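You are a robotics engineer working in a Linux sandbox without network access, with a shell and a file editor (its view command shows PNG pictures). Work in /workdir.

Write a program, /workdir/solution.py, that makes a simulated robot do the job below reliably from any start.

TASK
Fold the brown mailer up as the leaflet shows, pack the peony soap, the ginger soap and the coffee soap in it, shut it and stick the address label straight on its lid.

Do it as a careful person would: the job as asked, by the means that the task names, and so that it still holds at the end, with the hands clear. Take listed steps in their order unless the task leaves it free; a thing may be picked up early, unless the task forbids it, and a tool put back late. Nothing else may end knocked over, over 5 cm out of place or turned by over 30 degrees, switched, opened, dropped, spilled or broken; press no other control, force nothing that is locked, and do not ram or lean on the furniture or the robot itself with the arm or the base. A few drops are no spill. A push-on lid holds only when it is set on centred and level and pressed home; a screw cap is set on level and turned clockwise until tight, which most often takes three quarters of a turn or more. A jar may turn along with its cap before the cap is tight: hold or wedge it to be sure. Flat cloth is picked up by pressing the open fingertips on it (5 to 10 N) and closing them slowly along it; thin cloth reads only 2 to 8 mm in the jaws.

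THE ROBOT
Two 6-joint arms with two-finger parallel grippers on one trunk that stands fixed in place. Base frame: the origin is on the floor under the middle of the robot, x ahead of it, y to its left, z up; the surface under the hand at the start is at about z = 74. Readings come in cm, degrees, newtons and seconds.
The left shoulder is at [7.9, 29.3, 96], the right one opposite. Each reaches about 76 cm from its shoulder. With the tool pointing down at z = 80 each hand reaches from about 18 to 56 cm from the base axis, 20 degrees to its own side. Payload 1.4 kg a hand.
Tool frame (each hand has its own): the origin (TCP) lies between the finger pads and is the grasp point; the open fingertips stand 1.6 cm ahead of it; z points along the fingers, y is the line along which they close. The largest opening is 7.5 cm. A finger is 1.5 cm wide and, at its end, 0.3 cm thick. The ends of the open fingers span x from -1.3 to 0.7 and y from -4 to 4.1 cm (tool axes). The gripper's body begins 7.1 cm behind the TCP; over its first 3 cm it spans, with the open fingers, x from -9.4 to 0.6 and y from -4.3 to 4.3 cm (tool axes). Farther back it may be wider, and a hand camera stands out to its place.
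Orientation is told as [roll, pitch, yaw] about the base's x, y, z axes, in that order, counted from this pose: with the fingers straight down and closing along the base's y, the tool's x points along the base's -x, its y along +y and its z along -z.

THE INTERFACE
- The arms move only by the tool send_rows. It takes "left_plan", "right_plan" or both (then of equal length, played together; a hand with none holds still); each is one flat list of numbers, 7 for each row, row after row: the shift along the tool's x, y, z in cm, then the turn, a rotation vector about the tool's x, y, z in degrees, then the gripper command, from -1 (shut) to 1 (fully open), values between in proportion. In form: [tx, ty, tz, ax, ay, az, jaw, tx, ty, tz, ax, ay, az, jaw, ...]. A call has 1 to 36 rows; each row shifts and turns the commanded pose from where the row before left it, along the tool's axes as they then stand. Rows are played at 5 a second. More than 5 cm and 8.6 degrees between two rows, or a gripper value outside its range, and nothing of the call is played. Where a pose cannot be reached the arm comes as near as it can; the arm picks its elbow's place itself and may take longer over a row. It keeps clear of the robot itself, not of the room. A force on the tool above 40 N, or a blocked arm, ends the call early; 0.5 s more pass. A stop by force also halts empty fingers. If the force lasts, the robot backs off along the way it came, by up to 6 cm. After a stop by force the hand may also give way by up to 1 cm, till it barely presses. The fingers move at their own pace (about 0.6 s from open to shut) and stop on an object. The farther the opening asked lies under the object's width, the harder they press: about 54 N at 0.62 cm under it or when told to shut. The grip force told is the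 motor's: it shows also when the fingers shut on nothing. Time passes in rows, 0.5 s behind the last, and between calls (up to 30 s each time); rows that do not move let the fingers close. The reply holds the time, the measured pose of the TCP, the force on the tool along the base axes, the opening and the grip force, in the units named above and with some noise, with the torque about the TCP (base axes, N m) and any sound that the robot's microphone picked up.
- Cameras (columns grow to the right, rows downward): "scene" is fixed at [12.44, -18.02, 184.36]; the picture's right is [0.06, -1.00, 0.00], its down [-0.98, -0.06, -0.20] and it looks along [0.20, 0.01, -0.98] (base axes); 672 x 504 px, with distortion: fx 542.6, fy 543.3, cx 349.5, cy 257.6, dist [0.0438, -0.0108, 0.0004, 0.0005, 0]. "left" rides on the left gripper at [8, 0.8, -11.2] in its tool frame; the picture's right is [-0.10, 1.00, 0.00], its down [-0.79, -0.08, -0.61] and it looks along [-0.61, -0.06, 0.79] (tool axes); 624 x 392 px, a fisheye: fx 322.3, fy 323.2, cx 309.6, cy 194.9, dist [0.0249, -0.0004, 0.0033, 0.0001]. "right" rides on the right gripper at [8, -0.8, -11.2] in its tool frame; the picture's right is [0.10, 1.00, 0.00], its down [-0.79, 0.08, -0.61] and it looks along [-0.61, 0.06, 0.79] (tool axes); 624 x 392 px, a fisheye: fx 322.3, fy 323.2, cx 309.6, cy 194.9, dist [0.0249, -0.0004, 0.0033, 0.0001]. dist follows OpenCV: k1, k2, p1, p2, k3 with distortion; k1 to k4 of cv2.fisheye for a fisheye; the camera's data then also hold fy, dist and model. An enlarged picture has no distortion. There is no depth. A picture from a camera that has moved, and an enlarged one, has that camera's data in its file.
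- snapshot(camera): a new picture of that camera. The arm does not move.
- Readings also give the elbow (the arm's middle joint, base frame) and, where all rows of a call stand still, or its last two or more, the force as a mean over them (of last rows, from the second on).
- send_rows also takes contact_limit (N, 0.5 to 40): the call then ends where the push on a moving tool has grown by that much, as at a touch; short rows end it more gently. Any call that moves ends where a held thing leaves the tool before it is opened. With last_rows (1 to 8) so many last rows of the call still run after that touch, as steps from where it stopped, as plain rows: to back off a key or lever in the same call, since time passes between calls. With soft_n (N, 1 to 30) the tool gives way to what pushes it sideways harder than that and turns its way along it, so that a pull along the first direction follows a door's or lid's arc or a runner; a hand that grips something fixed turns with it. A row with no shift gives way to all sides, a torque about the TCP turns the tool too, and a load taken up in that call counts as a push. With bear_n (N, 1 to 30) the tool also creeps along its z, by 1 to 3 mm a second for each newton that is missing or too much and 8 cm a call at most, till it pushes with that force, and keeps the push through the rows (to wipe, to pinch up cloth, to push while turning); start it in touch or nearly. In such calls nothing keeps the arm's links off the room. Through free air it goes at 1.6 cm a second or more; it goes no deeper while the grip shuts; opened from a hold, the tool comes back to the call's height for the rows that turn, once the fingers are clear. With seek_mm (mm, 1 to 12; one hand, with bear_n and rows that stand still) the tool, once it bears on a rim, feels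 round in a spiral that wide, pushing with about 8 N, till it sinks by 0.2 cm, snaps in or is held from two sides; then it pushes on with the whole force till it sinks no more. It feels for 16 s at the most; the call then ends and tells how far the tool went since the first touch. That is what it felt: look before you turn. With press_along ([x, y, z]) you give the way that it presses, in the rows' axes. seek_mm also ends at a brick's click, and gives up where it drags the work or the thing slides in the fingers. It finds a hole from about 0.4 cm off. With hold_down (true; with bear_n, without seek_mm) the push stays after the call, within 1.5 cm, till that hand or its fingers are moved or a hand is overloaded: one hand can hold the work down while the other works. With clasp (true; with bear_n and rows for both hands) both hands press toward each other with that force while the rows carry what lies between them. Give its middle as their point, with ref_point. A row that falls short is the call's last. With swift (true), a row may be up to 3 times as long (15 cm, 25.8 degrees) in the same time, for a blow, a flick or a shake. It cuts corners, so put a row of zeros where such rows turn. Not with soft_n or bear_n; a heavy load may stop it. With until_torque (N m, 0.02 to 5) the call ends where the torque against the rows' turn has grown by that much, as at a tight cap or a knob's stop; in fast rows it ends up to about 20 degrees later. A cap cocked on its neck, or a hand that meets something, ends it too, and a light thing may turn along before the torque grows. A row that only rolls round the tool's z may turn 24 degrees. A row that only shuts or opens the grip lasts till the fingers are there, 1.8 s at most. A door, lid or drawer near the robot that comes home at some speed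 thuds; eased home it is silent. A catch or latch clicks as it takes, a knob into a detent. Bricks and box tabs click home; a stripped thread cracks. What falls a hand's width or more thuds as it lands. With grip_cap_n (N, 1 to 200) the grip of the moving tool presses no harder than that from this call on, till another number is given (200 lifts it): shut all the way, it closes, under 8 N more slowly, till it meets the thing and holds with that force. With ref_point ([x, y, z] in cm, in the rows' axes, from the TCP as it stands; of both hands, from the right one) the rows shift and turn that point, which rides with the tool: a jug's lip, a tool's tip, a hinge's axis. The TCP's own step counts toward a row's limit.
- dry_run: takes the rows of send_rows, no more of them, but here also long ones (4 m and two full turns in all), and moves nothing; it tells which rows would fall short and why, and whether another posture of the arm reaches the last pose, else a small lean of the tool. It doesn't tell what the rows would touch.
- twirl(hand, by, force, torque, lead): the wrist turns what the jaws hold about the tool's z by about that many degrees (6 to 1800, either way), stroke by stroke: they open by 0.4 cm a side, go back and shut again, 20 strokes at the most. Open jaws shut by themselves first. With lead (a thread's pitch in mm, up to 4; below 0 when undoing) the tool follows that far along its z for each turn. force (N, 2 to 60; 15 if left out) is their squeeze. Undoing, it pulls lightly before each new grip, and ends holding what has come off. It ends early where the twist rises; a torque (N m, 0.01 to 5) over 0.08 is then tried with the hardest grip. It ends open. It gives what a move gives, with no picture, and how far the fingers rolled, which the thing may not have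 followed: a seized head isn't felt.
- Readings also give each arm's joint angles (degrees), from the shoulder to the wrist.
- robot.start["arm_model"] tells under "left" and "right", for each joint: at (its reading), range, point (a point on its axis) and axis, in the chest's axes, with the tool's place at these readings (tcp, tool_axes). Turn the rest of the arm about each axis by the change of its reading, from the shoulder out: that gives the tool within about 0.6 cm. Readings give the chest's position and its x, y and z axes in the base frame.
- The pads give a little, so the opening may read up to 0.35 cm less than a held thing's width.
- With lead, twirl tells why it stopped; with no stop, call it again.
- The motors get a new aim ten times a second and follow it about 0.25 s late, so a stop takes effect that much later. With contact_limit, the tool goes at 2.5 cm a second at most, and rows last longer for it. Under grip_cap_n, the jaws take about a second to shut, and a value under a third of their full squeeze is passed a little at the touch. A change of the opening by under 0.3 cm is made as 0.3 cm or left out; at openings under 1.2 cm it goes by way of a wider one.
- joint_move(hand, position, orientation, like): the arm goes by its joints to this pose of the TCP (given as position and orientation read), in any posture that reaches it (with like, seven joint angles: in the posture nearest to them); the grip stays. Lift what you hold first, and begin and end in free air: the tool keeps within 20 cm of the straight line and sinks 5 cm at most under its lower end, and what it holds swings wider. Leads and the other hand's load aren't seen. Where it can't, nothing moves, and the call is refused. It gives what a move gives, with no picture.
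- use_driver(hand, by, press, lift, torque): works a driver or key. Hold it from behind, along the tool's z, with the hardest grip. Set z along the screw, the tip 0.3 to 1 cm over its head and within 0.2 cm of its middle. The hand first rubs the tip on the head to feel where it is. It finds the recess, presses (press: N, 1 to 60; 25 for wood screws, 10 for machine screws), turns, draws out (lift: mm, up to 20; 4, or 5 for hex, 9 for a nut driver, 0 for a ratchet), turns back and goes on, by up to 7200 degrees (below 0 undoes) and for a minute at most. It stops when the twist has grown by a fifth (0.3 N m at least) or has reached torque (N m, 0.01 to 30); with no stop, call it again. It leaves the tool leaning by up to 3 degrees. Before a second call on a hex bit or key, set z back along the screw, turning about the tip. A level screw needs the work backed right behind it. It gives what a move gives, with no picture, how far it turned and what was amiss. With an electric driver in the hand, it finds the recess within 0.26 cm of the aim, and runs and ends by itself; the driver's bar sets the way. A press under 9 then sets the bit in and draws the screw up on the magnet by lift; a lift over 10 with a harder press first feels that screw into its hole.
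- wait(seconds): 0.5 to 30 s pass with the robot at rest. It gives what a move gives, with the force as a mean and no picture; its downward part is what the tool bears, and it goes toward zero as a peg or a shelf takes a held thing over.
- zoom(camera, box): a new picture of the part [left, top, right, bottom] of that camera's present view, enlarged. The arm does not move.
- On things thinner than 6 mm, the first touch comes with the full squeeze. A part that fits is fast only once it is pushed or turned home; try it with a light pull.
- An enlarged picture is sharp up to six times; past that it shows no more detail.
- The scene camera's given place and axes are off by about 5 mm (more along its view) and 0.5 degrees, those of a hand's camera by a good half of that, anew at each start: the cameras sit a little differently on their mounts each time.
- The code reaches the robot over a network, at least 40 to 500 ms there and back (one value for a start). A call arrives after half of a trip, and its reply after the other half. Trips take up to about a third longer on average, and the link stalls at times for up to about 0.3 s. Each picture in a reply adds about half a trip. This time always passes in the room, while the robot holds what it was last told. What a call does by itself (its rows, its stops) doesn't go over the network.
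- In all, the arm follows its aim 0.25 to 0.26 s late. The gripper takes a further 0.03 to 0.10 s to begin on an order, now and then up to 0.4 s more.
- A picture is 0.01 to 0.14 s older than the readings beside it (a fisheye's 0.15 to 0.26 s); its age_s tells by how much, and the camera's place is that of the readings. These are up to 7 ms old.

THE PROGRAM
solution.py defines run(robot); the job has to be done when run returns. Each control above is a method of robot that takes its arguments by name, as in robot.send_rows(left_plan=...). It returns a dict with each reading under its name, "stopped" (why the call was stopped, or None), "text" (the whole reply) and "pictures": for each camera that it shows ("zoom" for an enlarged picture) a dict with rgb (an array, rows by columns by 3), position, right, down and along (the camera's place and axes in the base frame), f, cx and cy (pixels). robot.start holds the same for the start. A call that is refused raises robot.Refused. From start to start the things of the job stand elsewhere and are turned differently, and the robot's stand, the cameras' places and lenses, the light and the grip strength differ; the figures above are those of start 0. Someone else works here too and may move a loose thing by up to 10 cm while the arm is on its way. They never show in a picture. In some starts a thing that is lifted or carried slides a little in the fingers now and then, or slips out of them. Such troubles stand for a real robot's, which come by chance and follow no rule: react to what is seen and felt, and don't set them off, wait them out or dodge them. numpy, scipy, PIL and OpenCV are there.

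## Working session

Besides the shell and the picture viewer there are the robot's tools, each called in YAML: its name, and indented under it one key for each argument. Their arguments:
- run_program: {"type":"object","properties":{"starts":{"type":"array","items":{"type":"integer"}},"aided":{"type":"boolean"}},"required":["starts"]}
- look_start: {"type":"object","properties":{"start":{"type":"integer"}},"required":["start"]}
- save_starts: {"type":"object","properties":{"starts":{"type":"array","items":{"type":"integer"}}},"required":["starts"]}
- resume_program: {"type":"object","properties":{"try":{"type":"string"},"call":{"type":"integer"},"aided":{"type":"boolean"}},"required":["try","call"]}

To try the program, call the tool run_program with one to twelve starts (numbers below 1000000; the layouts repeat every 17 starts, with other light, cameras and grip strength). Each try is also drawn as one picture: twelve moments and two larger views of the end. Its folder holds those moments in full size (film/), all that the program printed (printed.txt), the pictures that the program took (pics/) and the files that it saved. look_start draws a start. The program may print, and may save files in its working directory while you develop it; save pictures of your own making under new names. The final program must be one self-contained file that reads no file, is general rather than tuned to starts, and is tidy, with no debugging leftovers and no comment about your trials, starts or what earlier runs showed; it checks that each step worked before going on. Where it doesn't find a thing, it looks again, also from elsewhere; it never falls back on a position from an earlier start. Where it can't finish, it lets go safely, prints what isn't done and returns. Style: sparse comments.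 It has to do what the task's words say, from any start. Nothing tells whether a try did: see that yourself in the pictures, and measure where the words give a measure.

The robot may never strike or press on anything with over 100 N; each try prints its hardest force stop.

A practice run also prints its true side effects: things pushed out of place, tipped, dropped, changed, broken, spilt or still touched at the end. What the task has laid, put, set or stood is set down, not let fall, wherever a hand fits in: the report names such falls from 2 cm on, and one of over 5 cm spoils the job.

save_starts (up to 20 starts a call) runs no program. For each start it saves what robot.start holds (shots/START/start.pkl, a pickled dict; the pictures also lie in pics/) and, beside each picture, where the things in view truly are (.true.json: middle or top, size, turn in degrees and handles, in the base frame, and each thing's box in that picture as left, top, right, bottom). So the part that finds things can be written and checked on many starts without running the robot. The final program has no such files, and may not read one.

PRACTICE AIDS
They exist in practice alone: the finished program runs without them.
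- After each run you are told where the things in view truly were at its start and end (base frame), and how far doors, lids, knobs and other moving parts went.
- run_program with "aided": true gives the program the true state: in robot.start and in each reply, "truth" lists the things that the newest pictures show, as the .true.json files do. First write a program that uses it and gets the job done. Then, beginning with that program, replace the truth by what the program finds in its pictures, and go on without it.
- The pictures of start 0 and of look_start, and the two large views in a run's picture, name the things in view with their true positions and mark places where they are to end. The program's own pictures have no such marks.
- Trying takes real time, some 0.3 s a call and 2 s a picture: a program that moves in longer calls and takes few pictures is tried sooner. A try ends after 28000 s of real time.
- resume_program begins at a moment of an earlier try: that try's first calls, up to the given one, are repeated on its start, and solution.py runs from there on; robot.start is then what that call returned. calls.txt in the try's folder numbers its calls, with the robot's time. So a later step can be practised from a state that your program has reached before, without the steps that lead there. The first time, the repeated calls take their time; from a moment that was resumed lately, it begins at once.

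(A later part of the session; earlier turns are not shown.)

View /tmp/a.png

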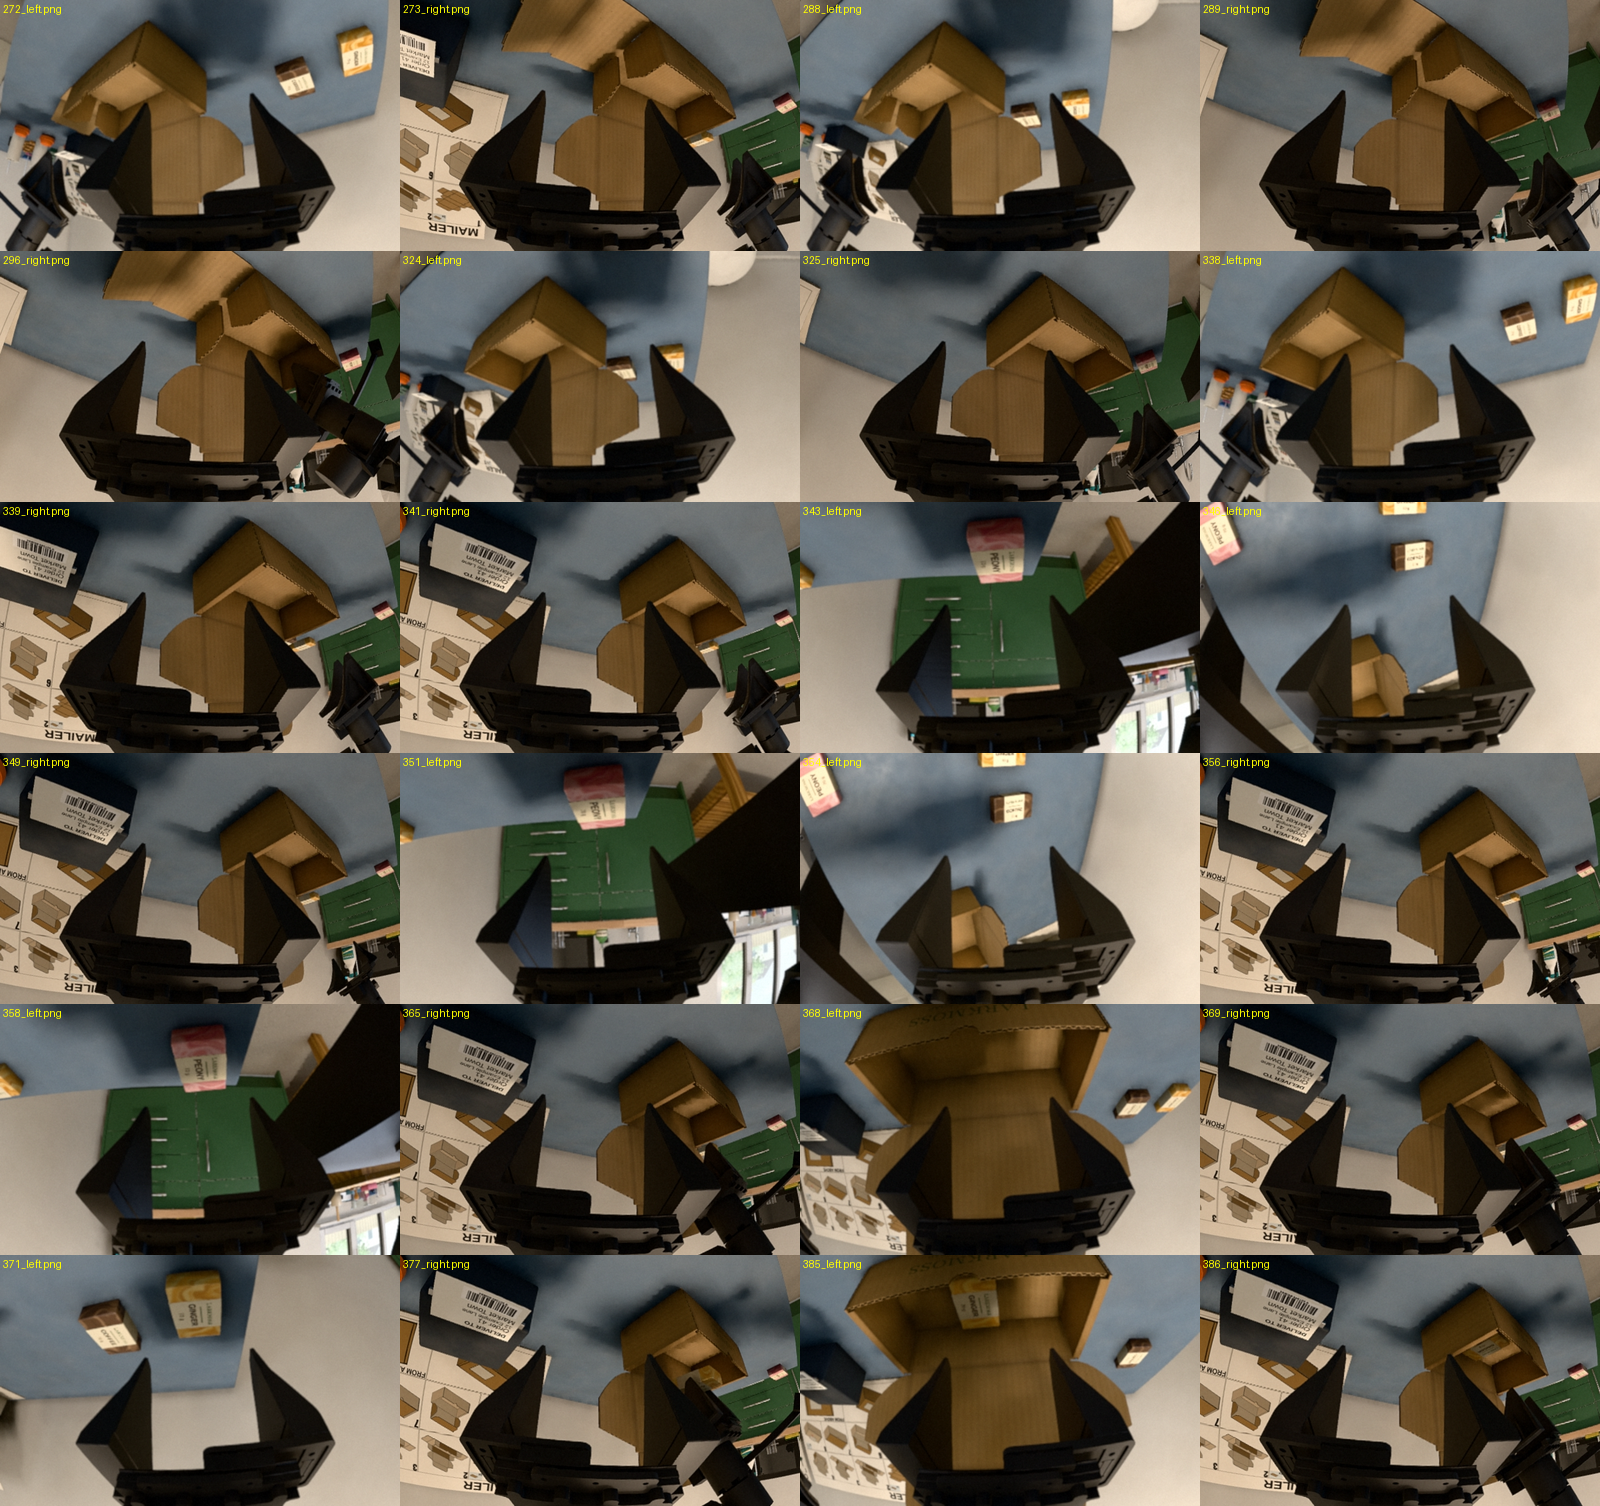

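```bash
cd /workdir && python3 mont.py /tmp/b.png 4 420 $(ls runs/099_start72/pics/*.png | tail -12); sed -n 1,75p src/e_track.py; cat src/b_camera.py
```

```text
def signed(image):
    return np.clip(2 * image - 1, -1, 1)


class View:
    """A picture prepared for telling card and other things from the blue table; source is the hand that took it."""

    def __init__(self, source, picture, arms):
        self.source = source
        self.camera = Camera(picture)
        self.q = arms[source].kin.solve(self.camera.T @ inv(arms[source].eye))[0]
        smooth = cv2.GaussianBlur(self.camera.rgb.astype(np.float32), (0, 0), 0.8)
        self.warm = (smooth[..., 0] - smooth[..., 2]) / (smooth.sum(axis=2) + 60)
        self.light = np.log(smooth.sum(axis=2) + 40)
        self.camera.T = arms[source].camera_pose(self.q)[0]
        self.mask_robot(arms, 45)
        clear = self.hidden == 0
        red = np.log((smooth[..., 0] + 15) / (smooth[..., 2] + 15))
        red -= np.percentile(red[clear], 10)
        self.glare = self.light - np.percentile(self.light[clear & (red < 0.06)], 70)
        self.foreign = signed(np.maximum(red - 0.06, 0.4 * (self.glare - 0.3)) / 0.28)

    def values(self, image, points):
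        """An image's values at points in the room; NaN where they are out of view."""
        uv = self.camera.project(points)
        u, v = np.moveaxis(np.int32(np.clip(uv + 0.5, 0, self.camera.size - 1)), -1, 0)
        return np.where(self.camera.inside(uv) & (self.hidden[v, u] == 0), image[v, u], np.nan)

    def without(self, place, angles):
        """The map of what isn't table, with the mailer left out."""
        image, points = self.foreign.copy(), apply(inv(self.camera.T) @ place, edge_points(angles, 0.25))
        for k in range(len(NAMES)):
            ahead = points[(EDGE_PANEL == k) & (unit(points)[:, 2] > 0.2)]
            if len(ahead):
                cv2.fillPoly(image, [np.int32(self.camera.pixels(ahead))], 0.0)
        return image

    def mask_robot(self, arms, beyond):
        """Marks where the robot is in the picture, as far as it is nearer than beyond."""
        cam = self.camera
        mask = np.zeros(cam.rgb.shape[:2], np.uint8)
        for hand in HANDS:
            arm = arms[hand]
            T = arm.at if hand != self.source else cam.T @ inv(nudged(arm.eye, arm.error[Arm.MOUNT]))
            parts = [apply(T, part) for part in hand_parts(hand, arm.width)]
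            if hand == self.source:
                parts = parts[:5]
            else:
                joints = arm.kin.joints(arm.q)[0]
                cube = box_corners(*[(-3.3, 3.3)] * 3)
                parts += [np.vstack([a + cube, b + cube]) for a, b in zip(joints[1:4], joints[2:5])]
            for part in parts:
                local = apply(inv(cam.T), np.vstack([part, (part[:, None] + part).reshape(-1, 3) / 2]))
                if local[:, 2].min() > -2 and norm(local).min() < beyond:
                    cv2.fillConvexPoly(mask, cv2.convexHull(np.int32(cam.pixels(local))), 1)
        self.hidden = cv2.dilate(mask, np.ones((7, 7), np.uint8))

    def along(self, image, uv, normal, offsets):
        grid = np.float32(uv[:, None] + normal[:, None] * offsets[:, None])
        return cv2.remap(image, grid[..., 0], grid[..., 1], cv2.INTER_LINEAR, borderMode=cv2.BORDER_REPLICATE)


def find_fingertip(rgb, guess):
    """The pixel of a dark fingertip against a bright ground, or None."""
    u, v = np.int32(guess)
    patch = np.float32(rgb[v - 18:v + 26, u - 20:u + 20].max(axis=2))
    patch = cv2.resize(patch, None, fx=4, fy=4, interpolation=cv2.INTER_CUBIC)
    dark, bright = np.percentile(patch[-24:], 15), np.median(patch[:64])
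    if bright < 1.8 * dark + 20:
        return None
    labels = cv2.connectedComponents(np.uint8(patch < (dark + bright) / 2))[1]
    ys, xs = np.nonzero(labels == np.bincount(labels[-16:].ravel(), minlength=2)[1:].argmax() + 1)
    end = ys < ys.min() + 16


class Camera:
    """A hand camera's picture with its fisheye lens model; T is the camera's pose (right, down, along)."""

    def __init__(self, picture):
        self.rgb = picture["rgb"]
        u, _, v = np.linalg.svd(np.array([picture["right"], picture["down"], picture["along"]]).T)
        self.T = pose(picture["position"], u @ v)
        self.f = vec(picture["f"], picture["fy"])
        self.c = vec(picture["cx"], picture["cy"])
        self.dist = np.array(picture["dist"], float)
        self.size = vec(self.rgb.shape[1], self.rgb.shape[0])

    def pixels(self, P):
        """Pixels of points given in the camera's own frame."""
        k = self.dist
        r = np.maximum(np.hypot(P[..., 0], P[..., 1]), 1e-9)
        t = np.arctan2(r, P[..., 2])
        t2 = t * t
        return P[..., :2] * (t * (1 + t2 * (k[0] + t2 * (k[1] + t2 * (k[2] + t2 * k[3])))) / r)[..., None] * self.f + self.c

    def project(self, P):
        return self.pixels(apply(inv(self.T), P))

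    def inside(self, uv, border=2):
        return np.all((uv >= border) & (uv <= self.size - 1 - border), -1)
```

View /tmp/b.png

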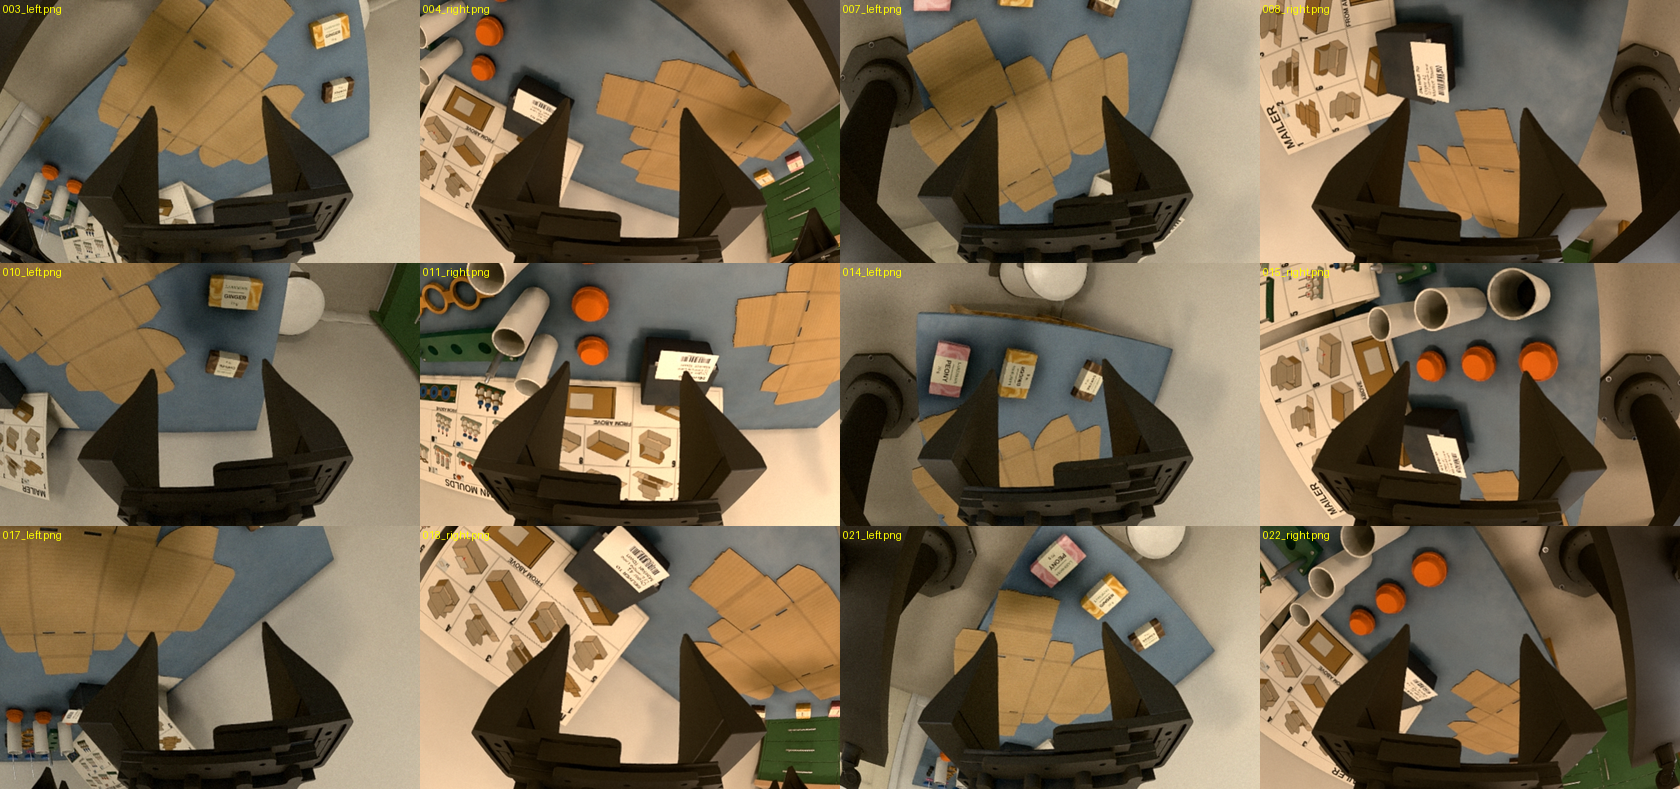

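save_starts:
  starts: [72,67,65]

```text
shots/72: start.pkl, pics/000_scene.true.json, pics/000_right.true.json, pics/000_left.true.json
shots/67: start.pkl, pics/000_scene.true.json, pics/000_right.true.json, pics/000_left.true.json
shots/65: start.pkl, pics/000_scene.true.json, pics/000_right.true.json, pics/000_left.true.json
```

```bash
cd /workdir && sed -n 95,335p src/c_robot.py; cat src/g_room.py
```

```text
    def __init__(self, T, opening=None, force=(0, 0, 0), point=(0.3, 0, 1.6), torque=(0, 0, 0)):
        self.T, self.opening = T, opening
        self.load = np.r_[force, np.cross(T[:3, :3] @ point, force) + torque].astype(float)

    def placed(self, frame, opening=None):
        step = Step(frame @ self.T, opening if self.opening is None else self.opening)
        step.load = (self.load.reshape(2, 3) @ frame[:3, :3].T).ravel()
        return step

    def mirrored(self, side):
        M = np.diag([1.0, side, 1.0, 1.0])
        step = Step(M @ self.T @ M, self.opening)
        step.load = self.load * (1, side, 1, side, 1, side)
        return step

    def toward(self, other, s):
        step = Step(blend(self.T, other.T, s), self.opening + s * (other.opening - self.opening))
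        step.load = self.load + s * (other.load - self.load)
        return step


def as_steps(path):
    return [g if isinstance(g, Step) else Step(g) for g in (path if isinstance(path, list) else [path])]


class Arm:
    """One arm: where it truly is, given its readings, and what to command to get it somewhere."""

    LAG = vec(0.32, 1.1, 0.87, 0.75, 0.6, 0.63)
    BIAS = vec(0, -0.13, -0.2, -0.1, 0, 0)
    STIFFNESS = vec(140, 140, 140, 17.5, 17.5, 17.5)
    PLAY = vec(0.22, 0.08, 0.06, 0.0, 0.08, 0.1)
    # Joint offsets, sag, link lengths, base shift, tool shift, passing error, camera mount.
    SPREAD = np.r_[1.3, 2.0, 2.5, 2.5, 2.0, 3.0, [0.7] * 3, [0.2] * 3, [0.5] * 3, [0.1] * 3,
                   [0.07] * 3, [0.15] * 3, [0.17] * 3, [0.2] * 3]
    PASSING, MOUNT = slice(18, 24), slice(24, 30)

    def __init__(self, name, start):
        self.name = name
        self.kin = Kinematics(start["arm_model"][name], np.array(start["chest position"]))
        self.error = np.zeros(len(self.SPREAD))
        self.aim = self.read = read_pose(start, name)
        self.eye = inv(self.read) @ Camera(start["pictures"][name]).T
        self.q = self.want = self.kin.solve(self.read)[0]
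        self.way = np.zeros(6)
        self.trim = np.zeros((2, 6))
        self.step = Step(self.read, OPEN)
        self.width = OPEN
        self.adrift = False

    def model(self, q, way, with_slopes=False):
        e = self.error
        points, axes, T = self.kin.joints(q)
        load = np.cross(apply(T, (-3, 0, -10)) - points[1:4], -EZ) @ axes[1] / 30
        points, axes, T = self.kin.joints(q + e[:6] + np.r_[0, e[6:9] * load, 0, 0] - self.PLAY * way)
        shifts = slide(np.vstack([unit(np.diff(points[1:5], axis=0)), np.eye(3), T[:3, :3].T]))
        true = nudged(T, shifts @ e[9:18] + e[self.PASSING])
        if not with_slopes:
            return true
        turns = screw(axes, points, T[:3, 3])
        return true, np.hstack([turns, turns[:, 1:4] * load, shifts, np.eye(6)])

    def camera_pose(self, q):
        """The hand camera's true pose, and how its twist depends on the arm's errors."""
        T, slopes = self.model(q, self.push(), True)
        C = T @ nudged(self.eye, self.error[self.MOUNT])
        carry = np.hstack([slide(np.eye(3)), screw(np.eye(3), T[:3, 3], C[:3, 3])])
        return C, np.hstack([carry @ slopes, np.kron(np.eye(2), T[:3, :3])])

    def push(self):
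        return np.tanh((self.kin.solve(self.aim)[0] - self.q) / 0.3)

    @property
    def goal(self):
        return self.step.T

    @property
    def at(self):
        return self.model(self.q, self.push())

    def update(self, reply):
        self.read = read_pose(reply, self.name)
        self.q = self.kin.solve(self.read)[0]
        self.width = reply[self.name + "_width"]

    def reading_for(self, T, way):
        guess = T
        for _ in range(3):
            q = self.kin.solve(guess)[0]
            guess = guess @ inv(self.model(q, way)) @ T
        return guess

    def margin(self, T):
        return self.kin.margin(T, self.error[:6]) if T.ndim > 2 else self.kin.margin(self.reading_for(T, 0.0))

    def rows(self, steps):
        """Commanded poses for steps; each joint is led by what its friction and its load hold it back."""
        out, want, way = [], self.want, self.way
        for step in steps:
            q = self.kin.solve(self.reading_for(step.T, 0.0))[0]
            loaded = q + step.load @ self.jacobian(q) / self.STIFFNESS
            way = np.clip(way + (loaded - want) / 0.15, -1, 1)
            self.trim = self.trim * np.exp(-np.abs(loaded - want) / 6)
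            want = loaded
            led = np.clip(loaded + self.lead(q, way), *(self.kin.range + (0.3, -0.3)).T)
            out.append((self.kin.tool(led), step, want, way))
        return out

    def jacobian(self, q):
        points, axes, T = self.kin.joints(q)
        return np.hstack([np.cross(axes, T[:3, 3] - points), axes]).T

    def lead(self, q, way):
        points, axes, T = self.kin.joints(q)
        lever = np.abs(np.cross(apply(T, (-3, 0, -10)) - points, EZ) @ axes[1])
        lag = self.LAG + self.PLAY + (0, 0.033 * (lever[1] - 35), 0, 0.02 * lever[3], 0, 0)
        return way * (lag + np.where(way > 0, *self.trim)) + self.BIAS

    def miss(self):
        tips = [apply(T, [(0, 4, 1.6), (0, -4, 1.6)]) for T in (self.goal, self.at)]
        return norm(tips[0] - tips[1]).max()

    def correct(self):
        """Adds to each joint's lead what it fell short by in free air, or turns a joint round that went well past."""
        short = self.kin.solve(self.reading_for(self.goal, 0.0))[0] - (self.q - self.PLAY * self.push())
        self.way = self.way.copy()
        for j, size in enumerate((0.2, 0.2, 0.25, 0.4, 0.4, 0.8)):
            if abs(self.way[j]) > 0.99 and self.way[j] * short[j] > 0:
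                self.trim[int(short[j] < 0), j] += 0.8 * abs(short[j])
            elif abs(short[j]) > size:
                self.way[j] = np.sign(short[j])
                self.trim[int(short[j] < 0), j] = -0.15
        self.trim = np.clip(self.trim, -0.8, 0.8)

    def let_be(self):
        self.aim, self.want, self.way = self.read, self.q, np.zeros(6)
        self.step = Step(self.at, self.step.opening)


class Arms:
    """Turns paths of true hand poses into rows and keeps track of what was commanded."""

    def __init__(self, robot):
        self.robot = robot
        self.reply = robot.start
        self.arm = {h: Arm(h, robot.start) for h in HANDS}
        self.sounds = ""

    def __getitem__(self, hand):
        return self.arm[hand]

    def note(self, reply):
        self.reply = reply
        self.sounds += " ".join(line for line in reply["text"].splitlines() if line.startswith("heard"))
        for arm in self.arm.values():
            arm.update(reply)

    def play(self, steps, **options):
        """Plays steps for one or both hands. Returns False where the call ended early."""
        rows = {h: self[h].rows(s) for h, s in steps.items()}
        fine, last = [], {h: self[h].aim for h in rows}
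        for row in zip(*rows.values()):
            far = np.max([gap(last[h], r[0]) for h, r in zip(rows, row)], axis=0)
            n = int(max(1, np.ceil(far[0] / 4.9), np.ceil(far[1] / 8.5)))
            fine += [{h: (blend(last[h], r[0], (i + 1) / n), *r[1:]) for h, r in zip(rows, row)} for i in range(n)]
            last = {h: r[0] for h, r in zip(rows, row)}
        for first in range(0, len(fine), 36):
            part, plans = fine[first:first + 36], {}
            for h in rows:
                aims = [self[h].aim] + [row[h][0] for row in part]
                plans[h + "_plan"] = []
                for before, after, row in zip(aims, aims[1:], part):
                    change = inv(before) @ after
                    jaw = np.clip(2 * row[h][1].opening / OPEN - 1, -1, 1)
                    plans[h + "_plan"] += [round(float(x), 4) for x in (*change[:3, 3], *rotvec(change[:3, :3]), jaw)]
            reply = self.robot.send_rows(**plans, **options)
            ended = re.search(r"(?:as far as the arm can:|stopped in) row (\d+)", reply["text"])
            for h, row in part[min(int(ended.group(1)), len(part)) - 1 if ended else -1].items():
                self[h].aim, self[h].step, self[h].want, self[h].way = row
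            self.note(reply)
            if "now the measured one" in reply["text"]:
                idle = {h: self[h].step for h in HANDS if h not in rows}
                for hand, arm in self.arm.items():
                    load = norm(arm.step.load[:3])
                    arm.let_be()
                    arm.adrift |= load > 2
                    if load > 18 or hand in rows and "left the tool" not in reply["text"]:
                        self.anchor(hand)
                if "left the tool" in reply["text"]:
                    left = fine[first + min(int(ended.group(1)), len(part)) - 1:]
                    return self.play({h: [idle[h] if h in idle else row[h][1] for row in left] for h in HANDS}, **options)
                if idle:
                    self.play({h: [step] * 2 for h, step in idle.items()})
            for hand in re.findall(r"(left|right) hand out of reach", reply["text"]):
                self.anchor(hand)
            if ended or reply["stopped"]:
                return False
        return True

    def anchor(self, hand):
        """Makes the commanded pose known again after the arm has fallen short of it or sprung back from a stop."""
        self[hand].let_be()
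        position, orientation, joints = (self.reply[f"{hand}_{name}"] for name in ("position", "orientation", "joint angles"))
        try:
            self.note(self.robot.joint_move(hand=hand, position=position, orientation=orientation, like=joints))
            self[hand].adrift = False
        except self.robot.Refused:
            pass

    def move(self, paths, frame=np.eye(4), speed=20.0, spin=40.0, rest=0, **options):
        """Moves hands in step through lists of steps or plain poses, given in a frame."""
        paths = {h: as_steps(p) for h, p in paths.items()}
        last = {h: self[h].step for h in paths}
        steps = {h: [] for h in paths}
        for k in range(max(map(len, paths.values()))):
            goals = {h: p[min(k, len(p) - 1)].placed(frame, last[h].opening) for h, p in paths.items()}
            far = np.max([gap(last[h].T, goals[h].T) for h in paths], axis=0)
            n = int(max(1, np.ceil(5 * far[0] / speed - 0.05), np.ceil(5 * far[1] / spin - 0.05)))
            for h in paths:
                steps[h] += [last[h].toward(goals[h], (i + 1) / n) for i in range(n)]
            last = goals
        return self.play({h: s + s[-1:] * rest for h, s in steps.items()}, **options)

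    def settle(self, *hands, within=0.3):
        for _ in range(2):
            off = [h for h in hands if self[h].miss() > within]
            if not off:
                break
            for h in off:
                self[h].correct()
            self.play({h: [self[h].step] * 2 for h in off})

    def grip(self, openings, **options):
        steps = {h: self[h].step.placed(np.eye(4)) for h in openings}
        for h, opening in openings.items():
            steps[h].opening = opening
        self.play({h: [step] for h, step in steps.items()}, **options)

    def wait(self, seconds):
        self.note(self.robot.wait(seconds=seconds))


class Block:
    """An upright box on the table, given by its extent in a frame."""

    def __init__(self, frame, x, y, height):
        self.back, self.low, self.high = inv(frame), vec(x[0], y[0], -9), vec(x[1], y[1], height)

    def distance(self, points):
        local = apply(self.back, points)
        out = np.maximum(self.low - local, local - self.high)
        return norm(np.maximum(out, 0)) + np.minimum(out.max(axis=-1), 0)


def soap_block(spot):
    return Block(on_table(*spot), *[(-x / 2, x / 2) for x in SOAP[:2]], SOAP[2])


def feeder_block(label):
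    return Block(on_table(*spot_of(label)), (-3.0, 11.4), (-6.0, 6.0), LABEL_Z + 0.2)


WALLS = Block(np.eye(4), (-HALF_X - 0.3, HALF_X + 0.3), (-HALF_Y - 0.2, HALF_Y + 0.2), 7.1)
LID = Block(np.eye(4), (HALF_X - 0.6, HALF_X + 1.2), (-WING_END, WING_END), 25)


class Room:
    """The table from above: its front and left edge, and what stands on it."""

    CORNER = vec(0, -70)

    def __init__(self, views, place, soaps, label):
        cells = laid_at(np.zeros(3), spots((0, 99, 1), (-70, 69, 1), (0, 0, 1))).reshape(100, 140, 3)
        votes = np.nan_to_num([view.values(view.foreign, cells) for view in views])
        bare = ndimage.binary_opening(votes.min(axis=0) < -0.5, iterations=2)
        known = [soap_block(spot).distance(cells) < 4 for spot in soaps] + [feeder_block(label).distance(cells) < 3]
        known.append(depth_in(apply(inv(place), cells)[..., None, :2]).max(axis=-1) > -2.5)
        parts = ndimage.label(bare | np.any(known, axis=0))[0]
        free = parts == np.bincount(parts[parts > 0]).argmax()
        bare &= free & (votes.sum(axis=0) < -0.3)
        self.front = np.percentile(np.argmax(bare, axis=0)[bare.any(axis=0)], 25) - 0.5
        self.left = 69.5 - np.percentile(np.argmax(bare[:, ::-1], axis=1)[bare.any(axis=1)], 30)
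        free |= (cells[..., 0] < self.front + 2.5) | (cells[..., 1] > self.left - 2.5)
        free = ndimage.binary_closing(np.pad(free, 4, "edge"), iterations=2)[4:-4, 4:-4]
        self.open = ndimage.distance_transform_edt(free) - 0.5
        self.feeder = feeder_block(label)

    def inset(self, points):
        """How far points lie inside the table's edges."""
        return np.minimum(points[..., 0] - self.front, self.left - points[..., 1])

    def clearance(self, points, blocks=()):
        """The least distance of each set of points from all that stands on the table."""
        i, j = np.moveaxis(np.int32(np.clip(points[..., :2] - self.CORNER + 0.5, 0, np.subtract(self.open.shape, 1))), -1, 0)
        least = np.maximum(self.open[i, j], points[..., 2] - TABLE - 16).min(axis=-1)
        for block in (self.feeder, *blocks):
            low = (points[..., 2] < TABLE + block.high[2] + 3).reshape(-1, points.shape[-2]).any(axis=0)
            least = np.minimum(least, block.distance(points[..., low, :]).min(axis=-1, initial=9))
        return np.minimum(least, points[..., 0].min(axis=-1) - 14)
```

```bash
cd /workdir && sed -n 76,317p src/e_track.py; cat dev.py | head -70
```

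```text
    if ys.min() == 0 or np.ptp(xs[end]) > 40:
        return None
    return vec(u - 20, v - 18) + (vec(xs[end].mean(), ys.min()) + 0.5) / 4 - 0.5


def visible_edges(camera, place, angles):
    """The mailer's edges that a camera sees: pixel, normal, slopes of the pixel's offset, and their kind."""
    folded = fold(angles)
    frames = np.array([place @ folded[name] for name in NAMES])
    eye = camera.T[:3, 3]
    R = frames[EDGE_PANEL, :3, :3]
    middle = dot(R, (EDGE_POINT + CARD / 2 * EZ)[:, None]) + frames[EDGE_PANEL, :3, 3]
    outward, up = dot(R, EDGE_NORMAL[:, None]), R[:, :, 2]
    facing = dot(unit(eye - middle), up)
    P = middle + up * np.sign(facing)[:, None] * CARD / 2
    uv = camera.project(P)
    keep = camera.inside(uv, 5) & (np.abs(facing) > 0.12) & ((P - eye) @ camera.T[:3, 2] > 2)
    index = np.flatnonzero(keep)
    t = hits(frames, eye, P[index] - 0.15 * outward[index])
    t[np.arange(len(index)), EDGE_PANEL[index]] = np.inf
    index = index[t.min(axis=1) > 1]
    P, uv, outward, up = P[index], uv[index], outward[index], up[index]
    tangent = unit(camera.project(P + 0.05 * np.cross(up, outward)) - uv)
    normal = tangent[:, ::-1] * (1, -1)
    normal *= np.sign(dot(normal, camera.project(P + 0.05 * outward) - uv))[:, None]
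    push = np.column_stack([dot(camera.project(P + 0.02 * e) - uv, normal) / 0.02 for e in np.eye(3)])
    aside = unit(push)
    against_card = np.isfinite(hits(frames, eye, P + 0.5 * aside).min(axis=1))

    def turning(point, axes):
        return np.radians(np.cross(P - point, push) @ axes.T)

    creases = np.zeros((len(P), len(CREASES)))
    for k, name in enumerate(CREASES):
        F = frames[k + 1]
        creases[:, k] = turning(apply(F, (*PANELS[name][1], CARD / 2)), F[:3, :3] @ PANELS[name][2])
    creases *= CARRIES[EDGE_PANEL[index]]
    slopes = np.hstack([push, turning(place[:3, 3], np.eye(3)), creases, -push, -turning(eye, np.eye(3))])
    across = EDGE_ACROSS[index]
    bend = dot(frames[across, :3, 2], up)
    useful = (across < 0) | (bend < 0.85)
    return uv[useful], normal[useful], slopes[useful], against_card[useful], index[useful]


def edge_strength(view, uv, normal, against_card, reach):
    """How much each offset along the normal looks like the expected edge."""
    offsets = np.arange(-reach - 1.5, reach + 1.6, 0.5)
    warm, light = (view.along(image, uv, normal, offsets) for image in (view.warm, view.light))
    cooler, darker = warm[:, :-6] - warm[:, 6:], light[:, :-6] - light[:, 6:]
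    strength = np.where(against_card[:, None], np.abs(darker) / 0.25, cooler / 0.16)
    strength *= np.clip(warm[:, :-6] / 0.08, 0, 1)
    return offsets[3:-3], strength * (view.along(view.hidden, uv, normal, offsets[3:-3]) == 0)


def support(view, place, angles):
    """How well a picture bears out the edges of a mailer in this place and shape."""
    uv, normal, _, against_card, _ = visible_edges(view.camera, place, angles)
    if not len(uv):
        return 0.0
    offsets, strength = edge_strength(view, uv, normal, against_card, 4)
    found = np.max(np.clip(strength, 0, 1) * np.exp(-0.5 * (offsets / 3.0) ** 2), axis=1)
    return np.sum((found - 0.3) * (view.along(view.hidden, uv, normal, np.zeros(1))[:, 0] == 0))


class Tracker:
    """Kalman filter over the mailer's place and creases and the errors of the arms and cameras."""

    PLACE, ANGLES, OWN = slice(0, 6), slice(6, 22), 22
    BLOCK = {"left": slice(22, 52), "right": slice(52, 82)}

    def __init__(self, arms):
        self.arms = arms
        self.place = on_table(0, 0, 0)
        self.angles = dict.fromkeys(CREASES, 0.0)
        self.cov = np.diag(np.r_[2, 2, 0.01, 0.01, 0.01, 4, [0.1] * 16, Arm.SPREAD, Arm.SPREAD] ** 2)
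        self.seen_from = {h: arms[h].q for h in HANDS}
        for hand in HANDS:
            q = arms[hand].kin.solve(pose((38, 12 * SIDE[hand], 82), TOOL_DOWN))[0]
            slopes = np.zeros((3, len(self.cov)))
            slopes[:, self.BLOCK[hand]][:, :24] = arms[hand].model(q, 0.0, True)[1][:3]
            self.measure(slopes, np.zeros(3), 0.45)

    def measure(self, slopes, surprise, sigma):
        gain = self.cov @ slopes.T @ np.linalg.inv(slopes @ self.cov @ slopes.T + sigma ** 2 * np.eye(len(slopes)))
        self.shift(gain @ surprise)
        self.cov -= gain @ slopes @ self.cov

    def shift(self, d):
        self.place = nudged(self.place, d[self.PLACE])
        self.angles = {name: self.angles[name] + x for name, x in zip(CREASES, d[self.ANGLES])}
        for hand in HANDS:
            self.arms[hand].error += d[self.BLOCK[hand]]

    def kept(self):
        return copy.deepcopy((self.place, self.angles, self.cov, self.seen_from, [self.arms[h].error for h in HANDS]))

    def restore(self, kept):
        self.place, self.angles, self.cov, self.seen_from, errors = copy.deepcopy(kept)
        for hand, error in zip(HANDS, errors):
            self.arms[hand].error = error

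    def forget(self, k, sigma):
        self.cov[k, :] = self.cov[:, k] = 0
        self.cov[k, k] = sigma ** 2

    def expect(self, angles, sigma):
        for name, angle in angles.items():
            self.angles[name] = float(angle)
            self.forget(6 + CREASES.index(name), sigma)

    def may_have_moved(self, far, turn):
        self.cov[[0, 1, 5], [0, 1, 5]] += vec(far, far, turn) ** 2

    def doubt(self, hand):
        block = self.BLOCK[hand]
        self.cov[block, block] += np.diag(np.r_[[0.6] * 6, [0.2] * 3, [0] * 9, [0.25] * 3, [0.3] * 3, [0] * 6] ** 2)

    def age(self, hand):
        """The part of an arm's error that its model doesn't cover fades as the arm moves on."""
        arm, first = self.arms[hand], self.BLOCK[hand].start
        k = np.arange(first, first + 30)[Arm.PASSING]
        keep = 0.9 * np.exp(-norm(arm.q - self.seen_from[hand]) / 60)
        arm.error[Arm.PASSING] *= keep
        self.cov[k, :] *= keep
        self.cov[:, k] *= keep
        self.cov[k, k] += (1 - keep ** 2) * Arm.SPREAD[Arm.PASSING] ** 2
        self.seen_from[hand] = arm.q

    def fit_mount(self, hand, views):
        """Places the hand's camera by where the open fingertips appear in its pictures."""
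        arm, cam = self.arms[hand], views[0].camera
        columns = np.arange(len(self.cov))[self.BLOCK[hand]][Arm.MOUNT]
        for tip in (vec(0.6, 3.98, 1.6), vec(0.6, -3.98, 1.6)):
            def pixel(change):
                return cam.pixels(apply(inv(nudged(arm.eye, arm.error[Arm.MOUNT] + change)), tip))

            found = [find_fingertip(view.camera.rgb, pixel(0)) for view in views]
            found = [uv for uv in found if uv is not None and norm(uv - pixel(0)) < 17]
            if found:
                slopes = np.zeros((2, len(self.cov)))
                slopes[:, columns] = np.transpose([(pixel(0.01 * e) - pixel(0)) / 0.01 for e in np.eye(6)])
                self.measure(slopes, np.median(found, axis=0) - pixel(0), 0.8)

    def camera_pose(self, view):
        return self.arms[view.source].camera_pose(view.q)

    def fit(self, views, shapes=()):
        """Brings the estimate in line with the pictures, in that one of several shapes which they bear out best.

        Returns the share of the expected edges that was found.
        """
        for hand in {view.source for view in views}:
            self.age(hand)
        G = [np.eye(self.OWN, len(self.cov))]
        poses = []
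        for view in views:
            T, slopes = self.camera_pose(view)
            G.append(np.zeros((6, len(self.cov))))
            G[-1][:, self.BLOCK[view.source]] = slopes
            poses.append(T)
            view.camera.T = T
            view.mask_robot(self.arms, norm(T[:3, 3] - self.place[:3, 3]) + 12)
        G = np.vstack(G)
        # The arm's model is less exact where the elbow is almost straight.
        stretched = [np.interp(view.q[2], (30, 48), (1, 0)) for view in views]
        noise = np.diag(np.r_[np.zeros(self.OWN), np.outer(stretched, [0.6] * 3 + [1] * 3).ravel()] ** 2 + 1e-4)
        if shapes:
            self.expect(shapes[0], 3)
            doubtful = np.any([CARRIES[:, CREASES.index(name)] for name in shapes[0]], axis=0)
            y = self.align(views, poses, G @ self.cov @ G.T + noise, doubtful)[0]
            place = nudged(self.place, y[self.PLACE])
            angles = {name: self.angles[name] + x for name, x in zip(CREASES, y[self.ANGLES])}
            scores = [sum(support(view, place, {**angles, **shape}) for view in views) for shape in shapes]
            self.expect(shapes[np.argmax(scores)], 3)
        prior = G @ self.cov @ G.T + noise
        y, info, found = self.align(views, poses, prior)
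        gain = self.cov @ G.T @ np.linalg.inv(prior)
        self.shift(gain @ y)
        explained = y - noise @ np.linalg.solve(prior, y)
        targets = [nudged(T, d) for T, d in zip(poses, explained[self.OWN:].reshape(-1, 6))]
        left = [twist_between(self.camera_pose(view)[0], T) for view, T in zip(views, targets)]
        self.shift(gain @ np.concatenate([np.zeros(self.OWN), *left]))
        self.cov -= gain @ (prior - np.linalg.inv(info)) @ gain.T
        self.cov = (self.cov + self.cov.T) / 2
        for view in views:
            view.camera.T = self.camera_pose(view)[0]
        return found

    def fit_best(self, views, shapes, trials):
        """Fits on the first assumption or, where that goes badly, on the best one.

        An assumption is a place of the mailer, how far off that may be, the arms in doubt and a handicap.
        """
        before, fits = self.kept(), []
        for place, moved, doubted, handicap in trials:
            self.restore(before)
            self.place = place
            self.may_have_moved(*moved)
            for hand in doubted:
                self.doubt(hand)
            fits.append((self.fit(views, shapes) - handicap, self.kept()))
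            if fits[0][0] > 0.6:
                return
        self.restore(max(fits, key=lambda fit: fit[0])[1])
        for view in views:
            view.camera.T = self.camera_pose(view)[0]

    def align(self, views, poses, prior, ignored=np.zeros(len(NAMES), bool)):
        y, stiff = np.zeros(len(prior)), np.linalg.inv(prior)
        for trust in (1, 0.8, 0.6, 0.4, 0.25, 0.12, 0.05, 0, 0):
            place = nudged(self.place, y[self.PLACE])
            angles = {name: self.angles[name] + x for name, x in zip(CREASES, y[self.ANGLES])}
            rows = []
            for k, (view, T) in enumerate(zip(views, poses)):
                own = slice(self.OWN + 6 * k, self.OWN + 6 * k + 6)
                view.camera.T = nudged(T, y[own])
                uv, normal, slopes, against_card, index = visible_edges(view.camera, place, angles)
                if not len(uv):
                    continue
                J = np.zeros((len(uv), len(y)))
                J[:, :self.OWN], J[:, own] = slopes[:, :self.OWN], slopes[:, self.OWN:]
                spread = np.minimum(trust * np.sqrt(dot(J @ prior, J)), 22) + 1.3
                offsets, strength = edge_strength(view, uv, normal, against_card, np.ceil(2.2 * spread.max()))
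                peaks = strength * (strength >= ndimage.maximum_filter1d(strength, 3, axis=1))
                score = np.minimum(peaks, 1.2) * np.exp(-0.35 * (offsets / spread[:, None]) ** 2)
                best = np.argmax(score * (np.abs(offsets) < 2.2 * spread[:, None]), axis=1)
                n = np.arange(len(uv))
                a, b, c = (strength[n, np.clip(best + i, 0, len(offsets) - 1)] for i in (-1, 0, 1))
                d = offsets[best] + 0.25 * np.clip((c - a) / np.maximum(2 * b - a - c, 1e-6), -1, 1)
                weight = np.clip((peaks[n, best] - 0.2) / 0.6, 0, 1) * (np.abs(d) < 2.2 * spread)
                free = (view.along(view.hidden, uv, normal, np.zeros(1))[:, 0] == 0) & ~ignored[EDGE_PANEL[index]]
                rows.append((J[free], d[free], weight[free], spread[free]))
            if not rows:
                return 0 * y, stiff, 0.0
            J, d, weight, spread = (np.concatenate(part) for part in zip(*rows))
            step = np.zeros(len(y))
            for _ in range(6):
                w = weight / (1 + ((d - J @ step) / (0.6 * spread)) ** 2) / (spread + 0.5) ** 2
                info = stiff + J.T @ (J * w[:, None])
                step = np.linalg.solve(info, J.T @ (w * d) - stiff @ y)
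            y += step
        return y, info, np.sum((weight > 0.2) & (np.abs(d - J @ step) < 1.5)) / max(1, len(d))
# development helpers (not part of the final program)
import pickle, time as _time, json as _json, os as _os
np.set_printoptions(precision=2, suppress=True, linewidth=200)
LONG={'left front ear':'left front ear','right front ear':'right front ear','left back ear':'left back ear','right back ear':'right back ear','left outer wall':'left outer','right outer wall':'right outer','left wall top':'left top','right wall top':'right top','left inner wall':'left inner','right inner wall':'right inner','front wall':'front','back wall':'back','lid':'lid','tuck flap':'tuck','left lid wing':'left wing','right lid wing':'right wing'}
def short(n): return ''.join(w[0] for w in n.split()) if ' ' in n else n[0].upper()
def truth_of(reply): return {t['name']:t for t in reply.get('truth',[]) or []}
def true_angles(reply): return {LONG[n[13:]]:t['now'] for n,t in truth_of(reply).items() if n[13:] in LONG and 'now' in t}
def true_box(reply):
    t=truth_of(reply).get('brown mailer')
    if not t: return None
    B=on_table(*t['centre'][:2],t['yaw']+90)
    ax=[np.cross(t2['axis'],EZ) if n[13:]=='front wall' else None for n,t2 in truth_of(reply).items() if n[13:]=='front wall']
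    return B
def fmt_angles(a): return ' '.join(f'{short(k)}{v:.0f}' for k,v in sorted(a.items()) if abs(v)>=.5)
def notes_of(r): return ' '.join('|'+l[:170] for l in r.get('text','').split('\n') if l.strip() and not l.startswith(('time','left_','right_','chest','left joints','right joints','stops so far')))
def overlay(view,path=None,arms=None):
    im=np.ascontiguousarray(view.camera.rgb.copy())
    if view.hidden is not None:
        cs,_=cv2.findContours(view.hidden,cv2.RETR_LIST,cv2.CHAIN_APPROX_NONE);cv2.drawContours(im,cs,-1,(255,0,255),1)
    im=cv2.resize(im,None,fx=2,fy=2,interpolation=cv2.INTER_CUBIC)
    for uv,n,d,w in zip(*getattr(view,'last',[])):
        c=(0,255,0) if w>.2 and abs(d)<1.5 else (255,0,0)
        cv2.circle(im,tuple(np.int32((uv*2+.5)*8)),12,c,-1,cv2.LINE_AA,3)
    if path: cv2.imwrite(path,im[...,::-1])
    return im
class _P(pickle.Pickler):
    def persistent_id(s,o): return o.__name__ if isinstance(o,type) and globals().get(o.__name__) is o and o.__name__!='Rotation' else None
class _U(pickle.Unpickler):
    def persistent_load(s,n): return globals()[n]
def dump(o,p):
    with open(p,'wb') as f: _P(f).dump(o)
def load(p): return _U(open(p,'rb')).load()

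def exerted(self, point=(0.3, 0, 1.6)):
    """The force at a point of the hand that best explains how far the joints are held back."""
    J = self.jacobian(self.q)
    J = J[:3] + np.cross(J[3:].T, self.read[:3, :3] @ point).T
    behind = self.kin.solve(self.aim)[0] - self.q - self.BIAS - 0.7 * self.LAG * self.way
    return np.linalg.lstsq((J / self.STIFFNESS / self.LAG).T, behind / self.LAG, rcond=None)[0]

Arm.exerted=exerted
```

save_starts:
  starts: [52,53,54,55,56,57,58,59,60,61,62,63,64,66,68,69,70,71,73,74]

```text
shots/52: start.pkl, pics/000_scene.true.json, pics/000_right.true.json, pics/000_left.true.json
shots/53: start.pkl, pics/000_scene.true.json, pics/000_right.true.json, pics/000_left.true.json
shots/54: start.pkl, pics/000_scene.true.json, pics/000_right.true.json, pics/000_left.true.json
shots/55: start.pkl, pics/000_scene.true.json, pics/000_right.true.json, pics/000_left.true.json
shots/56: start.pkl, pics/000_scene.true.json, pics/000_right.true.json, pics/000_left.true.json
shots/57: start.pkl, pics/000_scene.true.json, pics/000_right.true.json, pics/000_left.true.json
shots/58: start.pkl, pics/000_scene.true.json, pics/000_right.true.json, pics/000_left.true.json
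shots/59: start.pkl, pics/000_scene.true.json, pics/000_right.true.json, pics/000_left.true.json
shots/60: start.pkl, pics/000_scene.true.json, pics/000_right.true.json, pics/000_left.true.json
shots/61: start.pkl, pics/000_scene.true.json, pics/000_right.true.json, pics/000_left.true.json
shots/62: start.pkl, pics/000_scene.true.json, pics/000_right.true.json, pics/000_left.true.json
shots/63: start.pkl, pics/000_scene.true.json, pics/000_right.true.json, pics/000_left.true.json
shots/64: start.pkl, pics/000_scene.true.json, pics/000_right.true.json, pics/000_left.true.json
shots/66: start.pkl, pics/000_scene.true.json, pics/000_right.true.json, pics/000_left.true.json
shots/68: start.pkl, pics/000_scene.true.json, pics/000_right.true.json, pics/000_left.true.json
shots/69: start.pkl, pics/000_scene.true.json, pics/000_right.true.json, pics/000_left.true.json
shots/70: start.pkl, pics/000_scene.true.json, pics/000_right.true.json, pics/000_left.true.json
shots/71: start.pkl, pics/000_scene.true.json, pics/000_right.true.json, pics/000_left.true.json
shots/73: start.pkl, pics/000_scene.true.json, pics/000_right.true.json, pics/000_left.true.json
shots/74: start.pkl, pics/000_scene.true.json, pics/000_right.true.json, pics/000_left.true.json
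```

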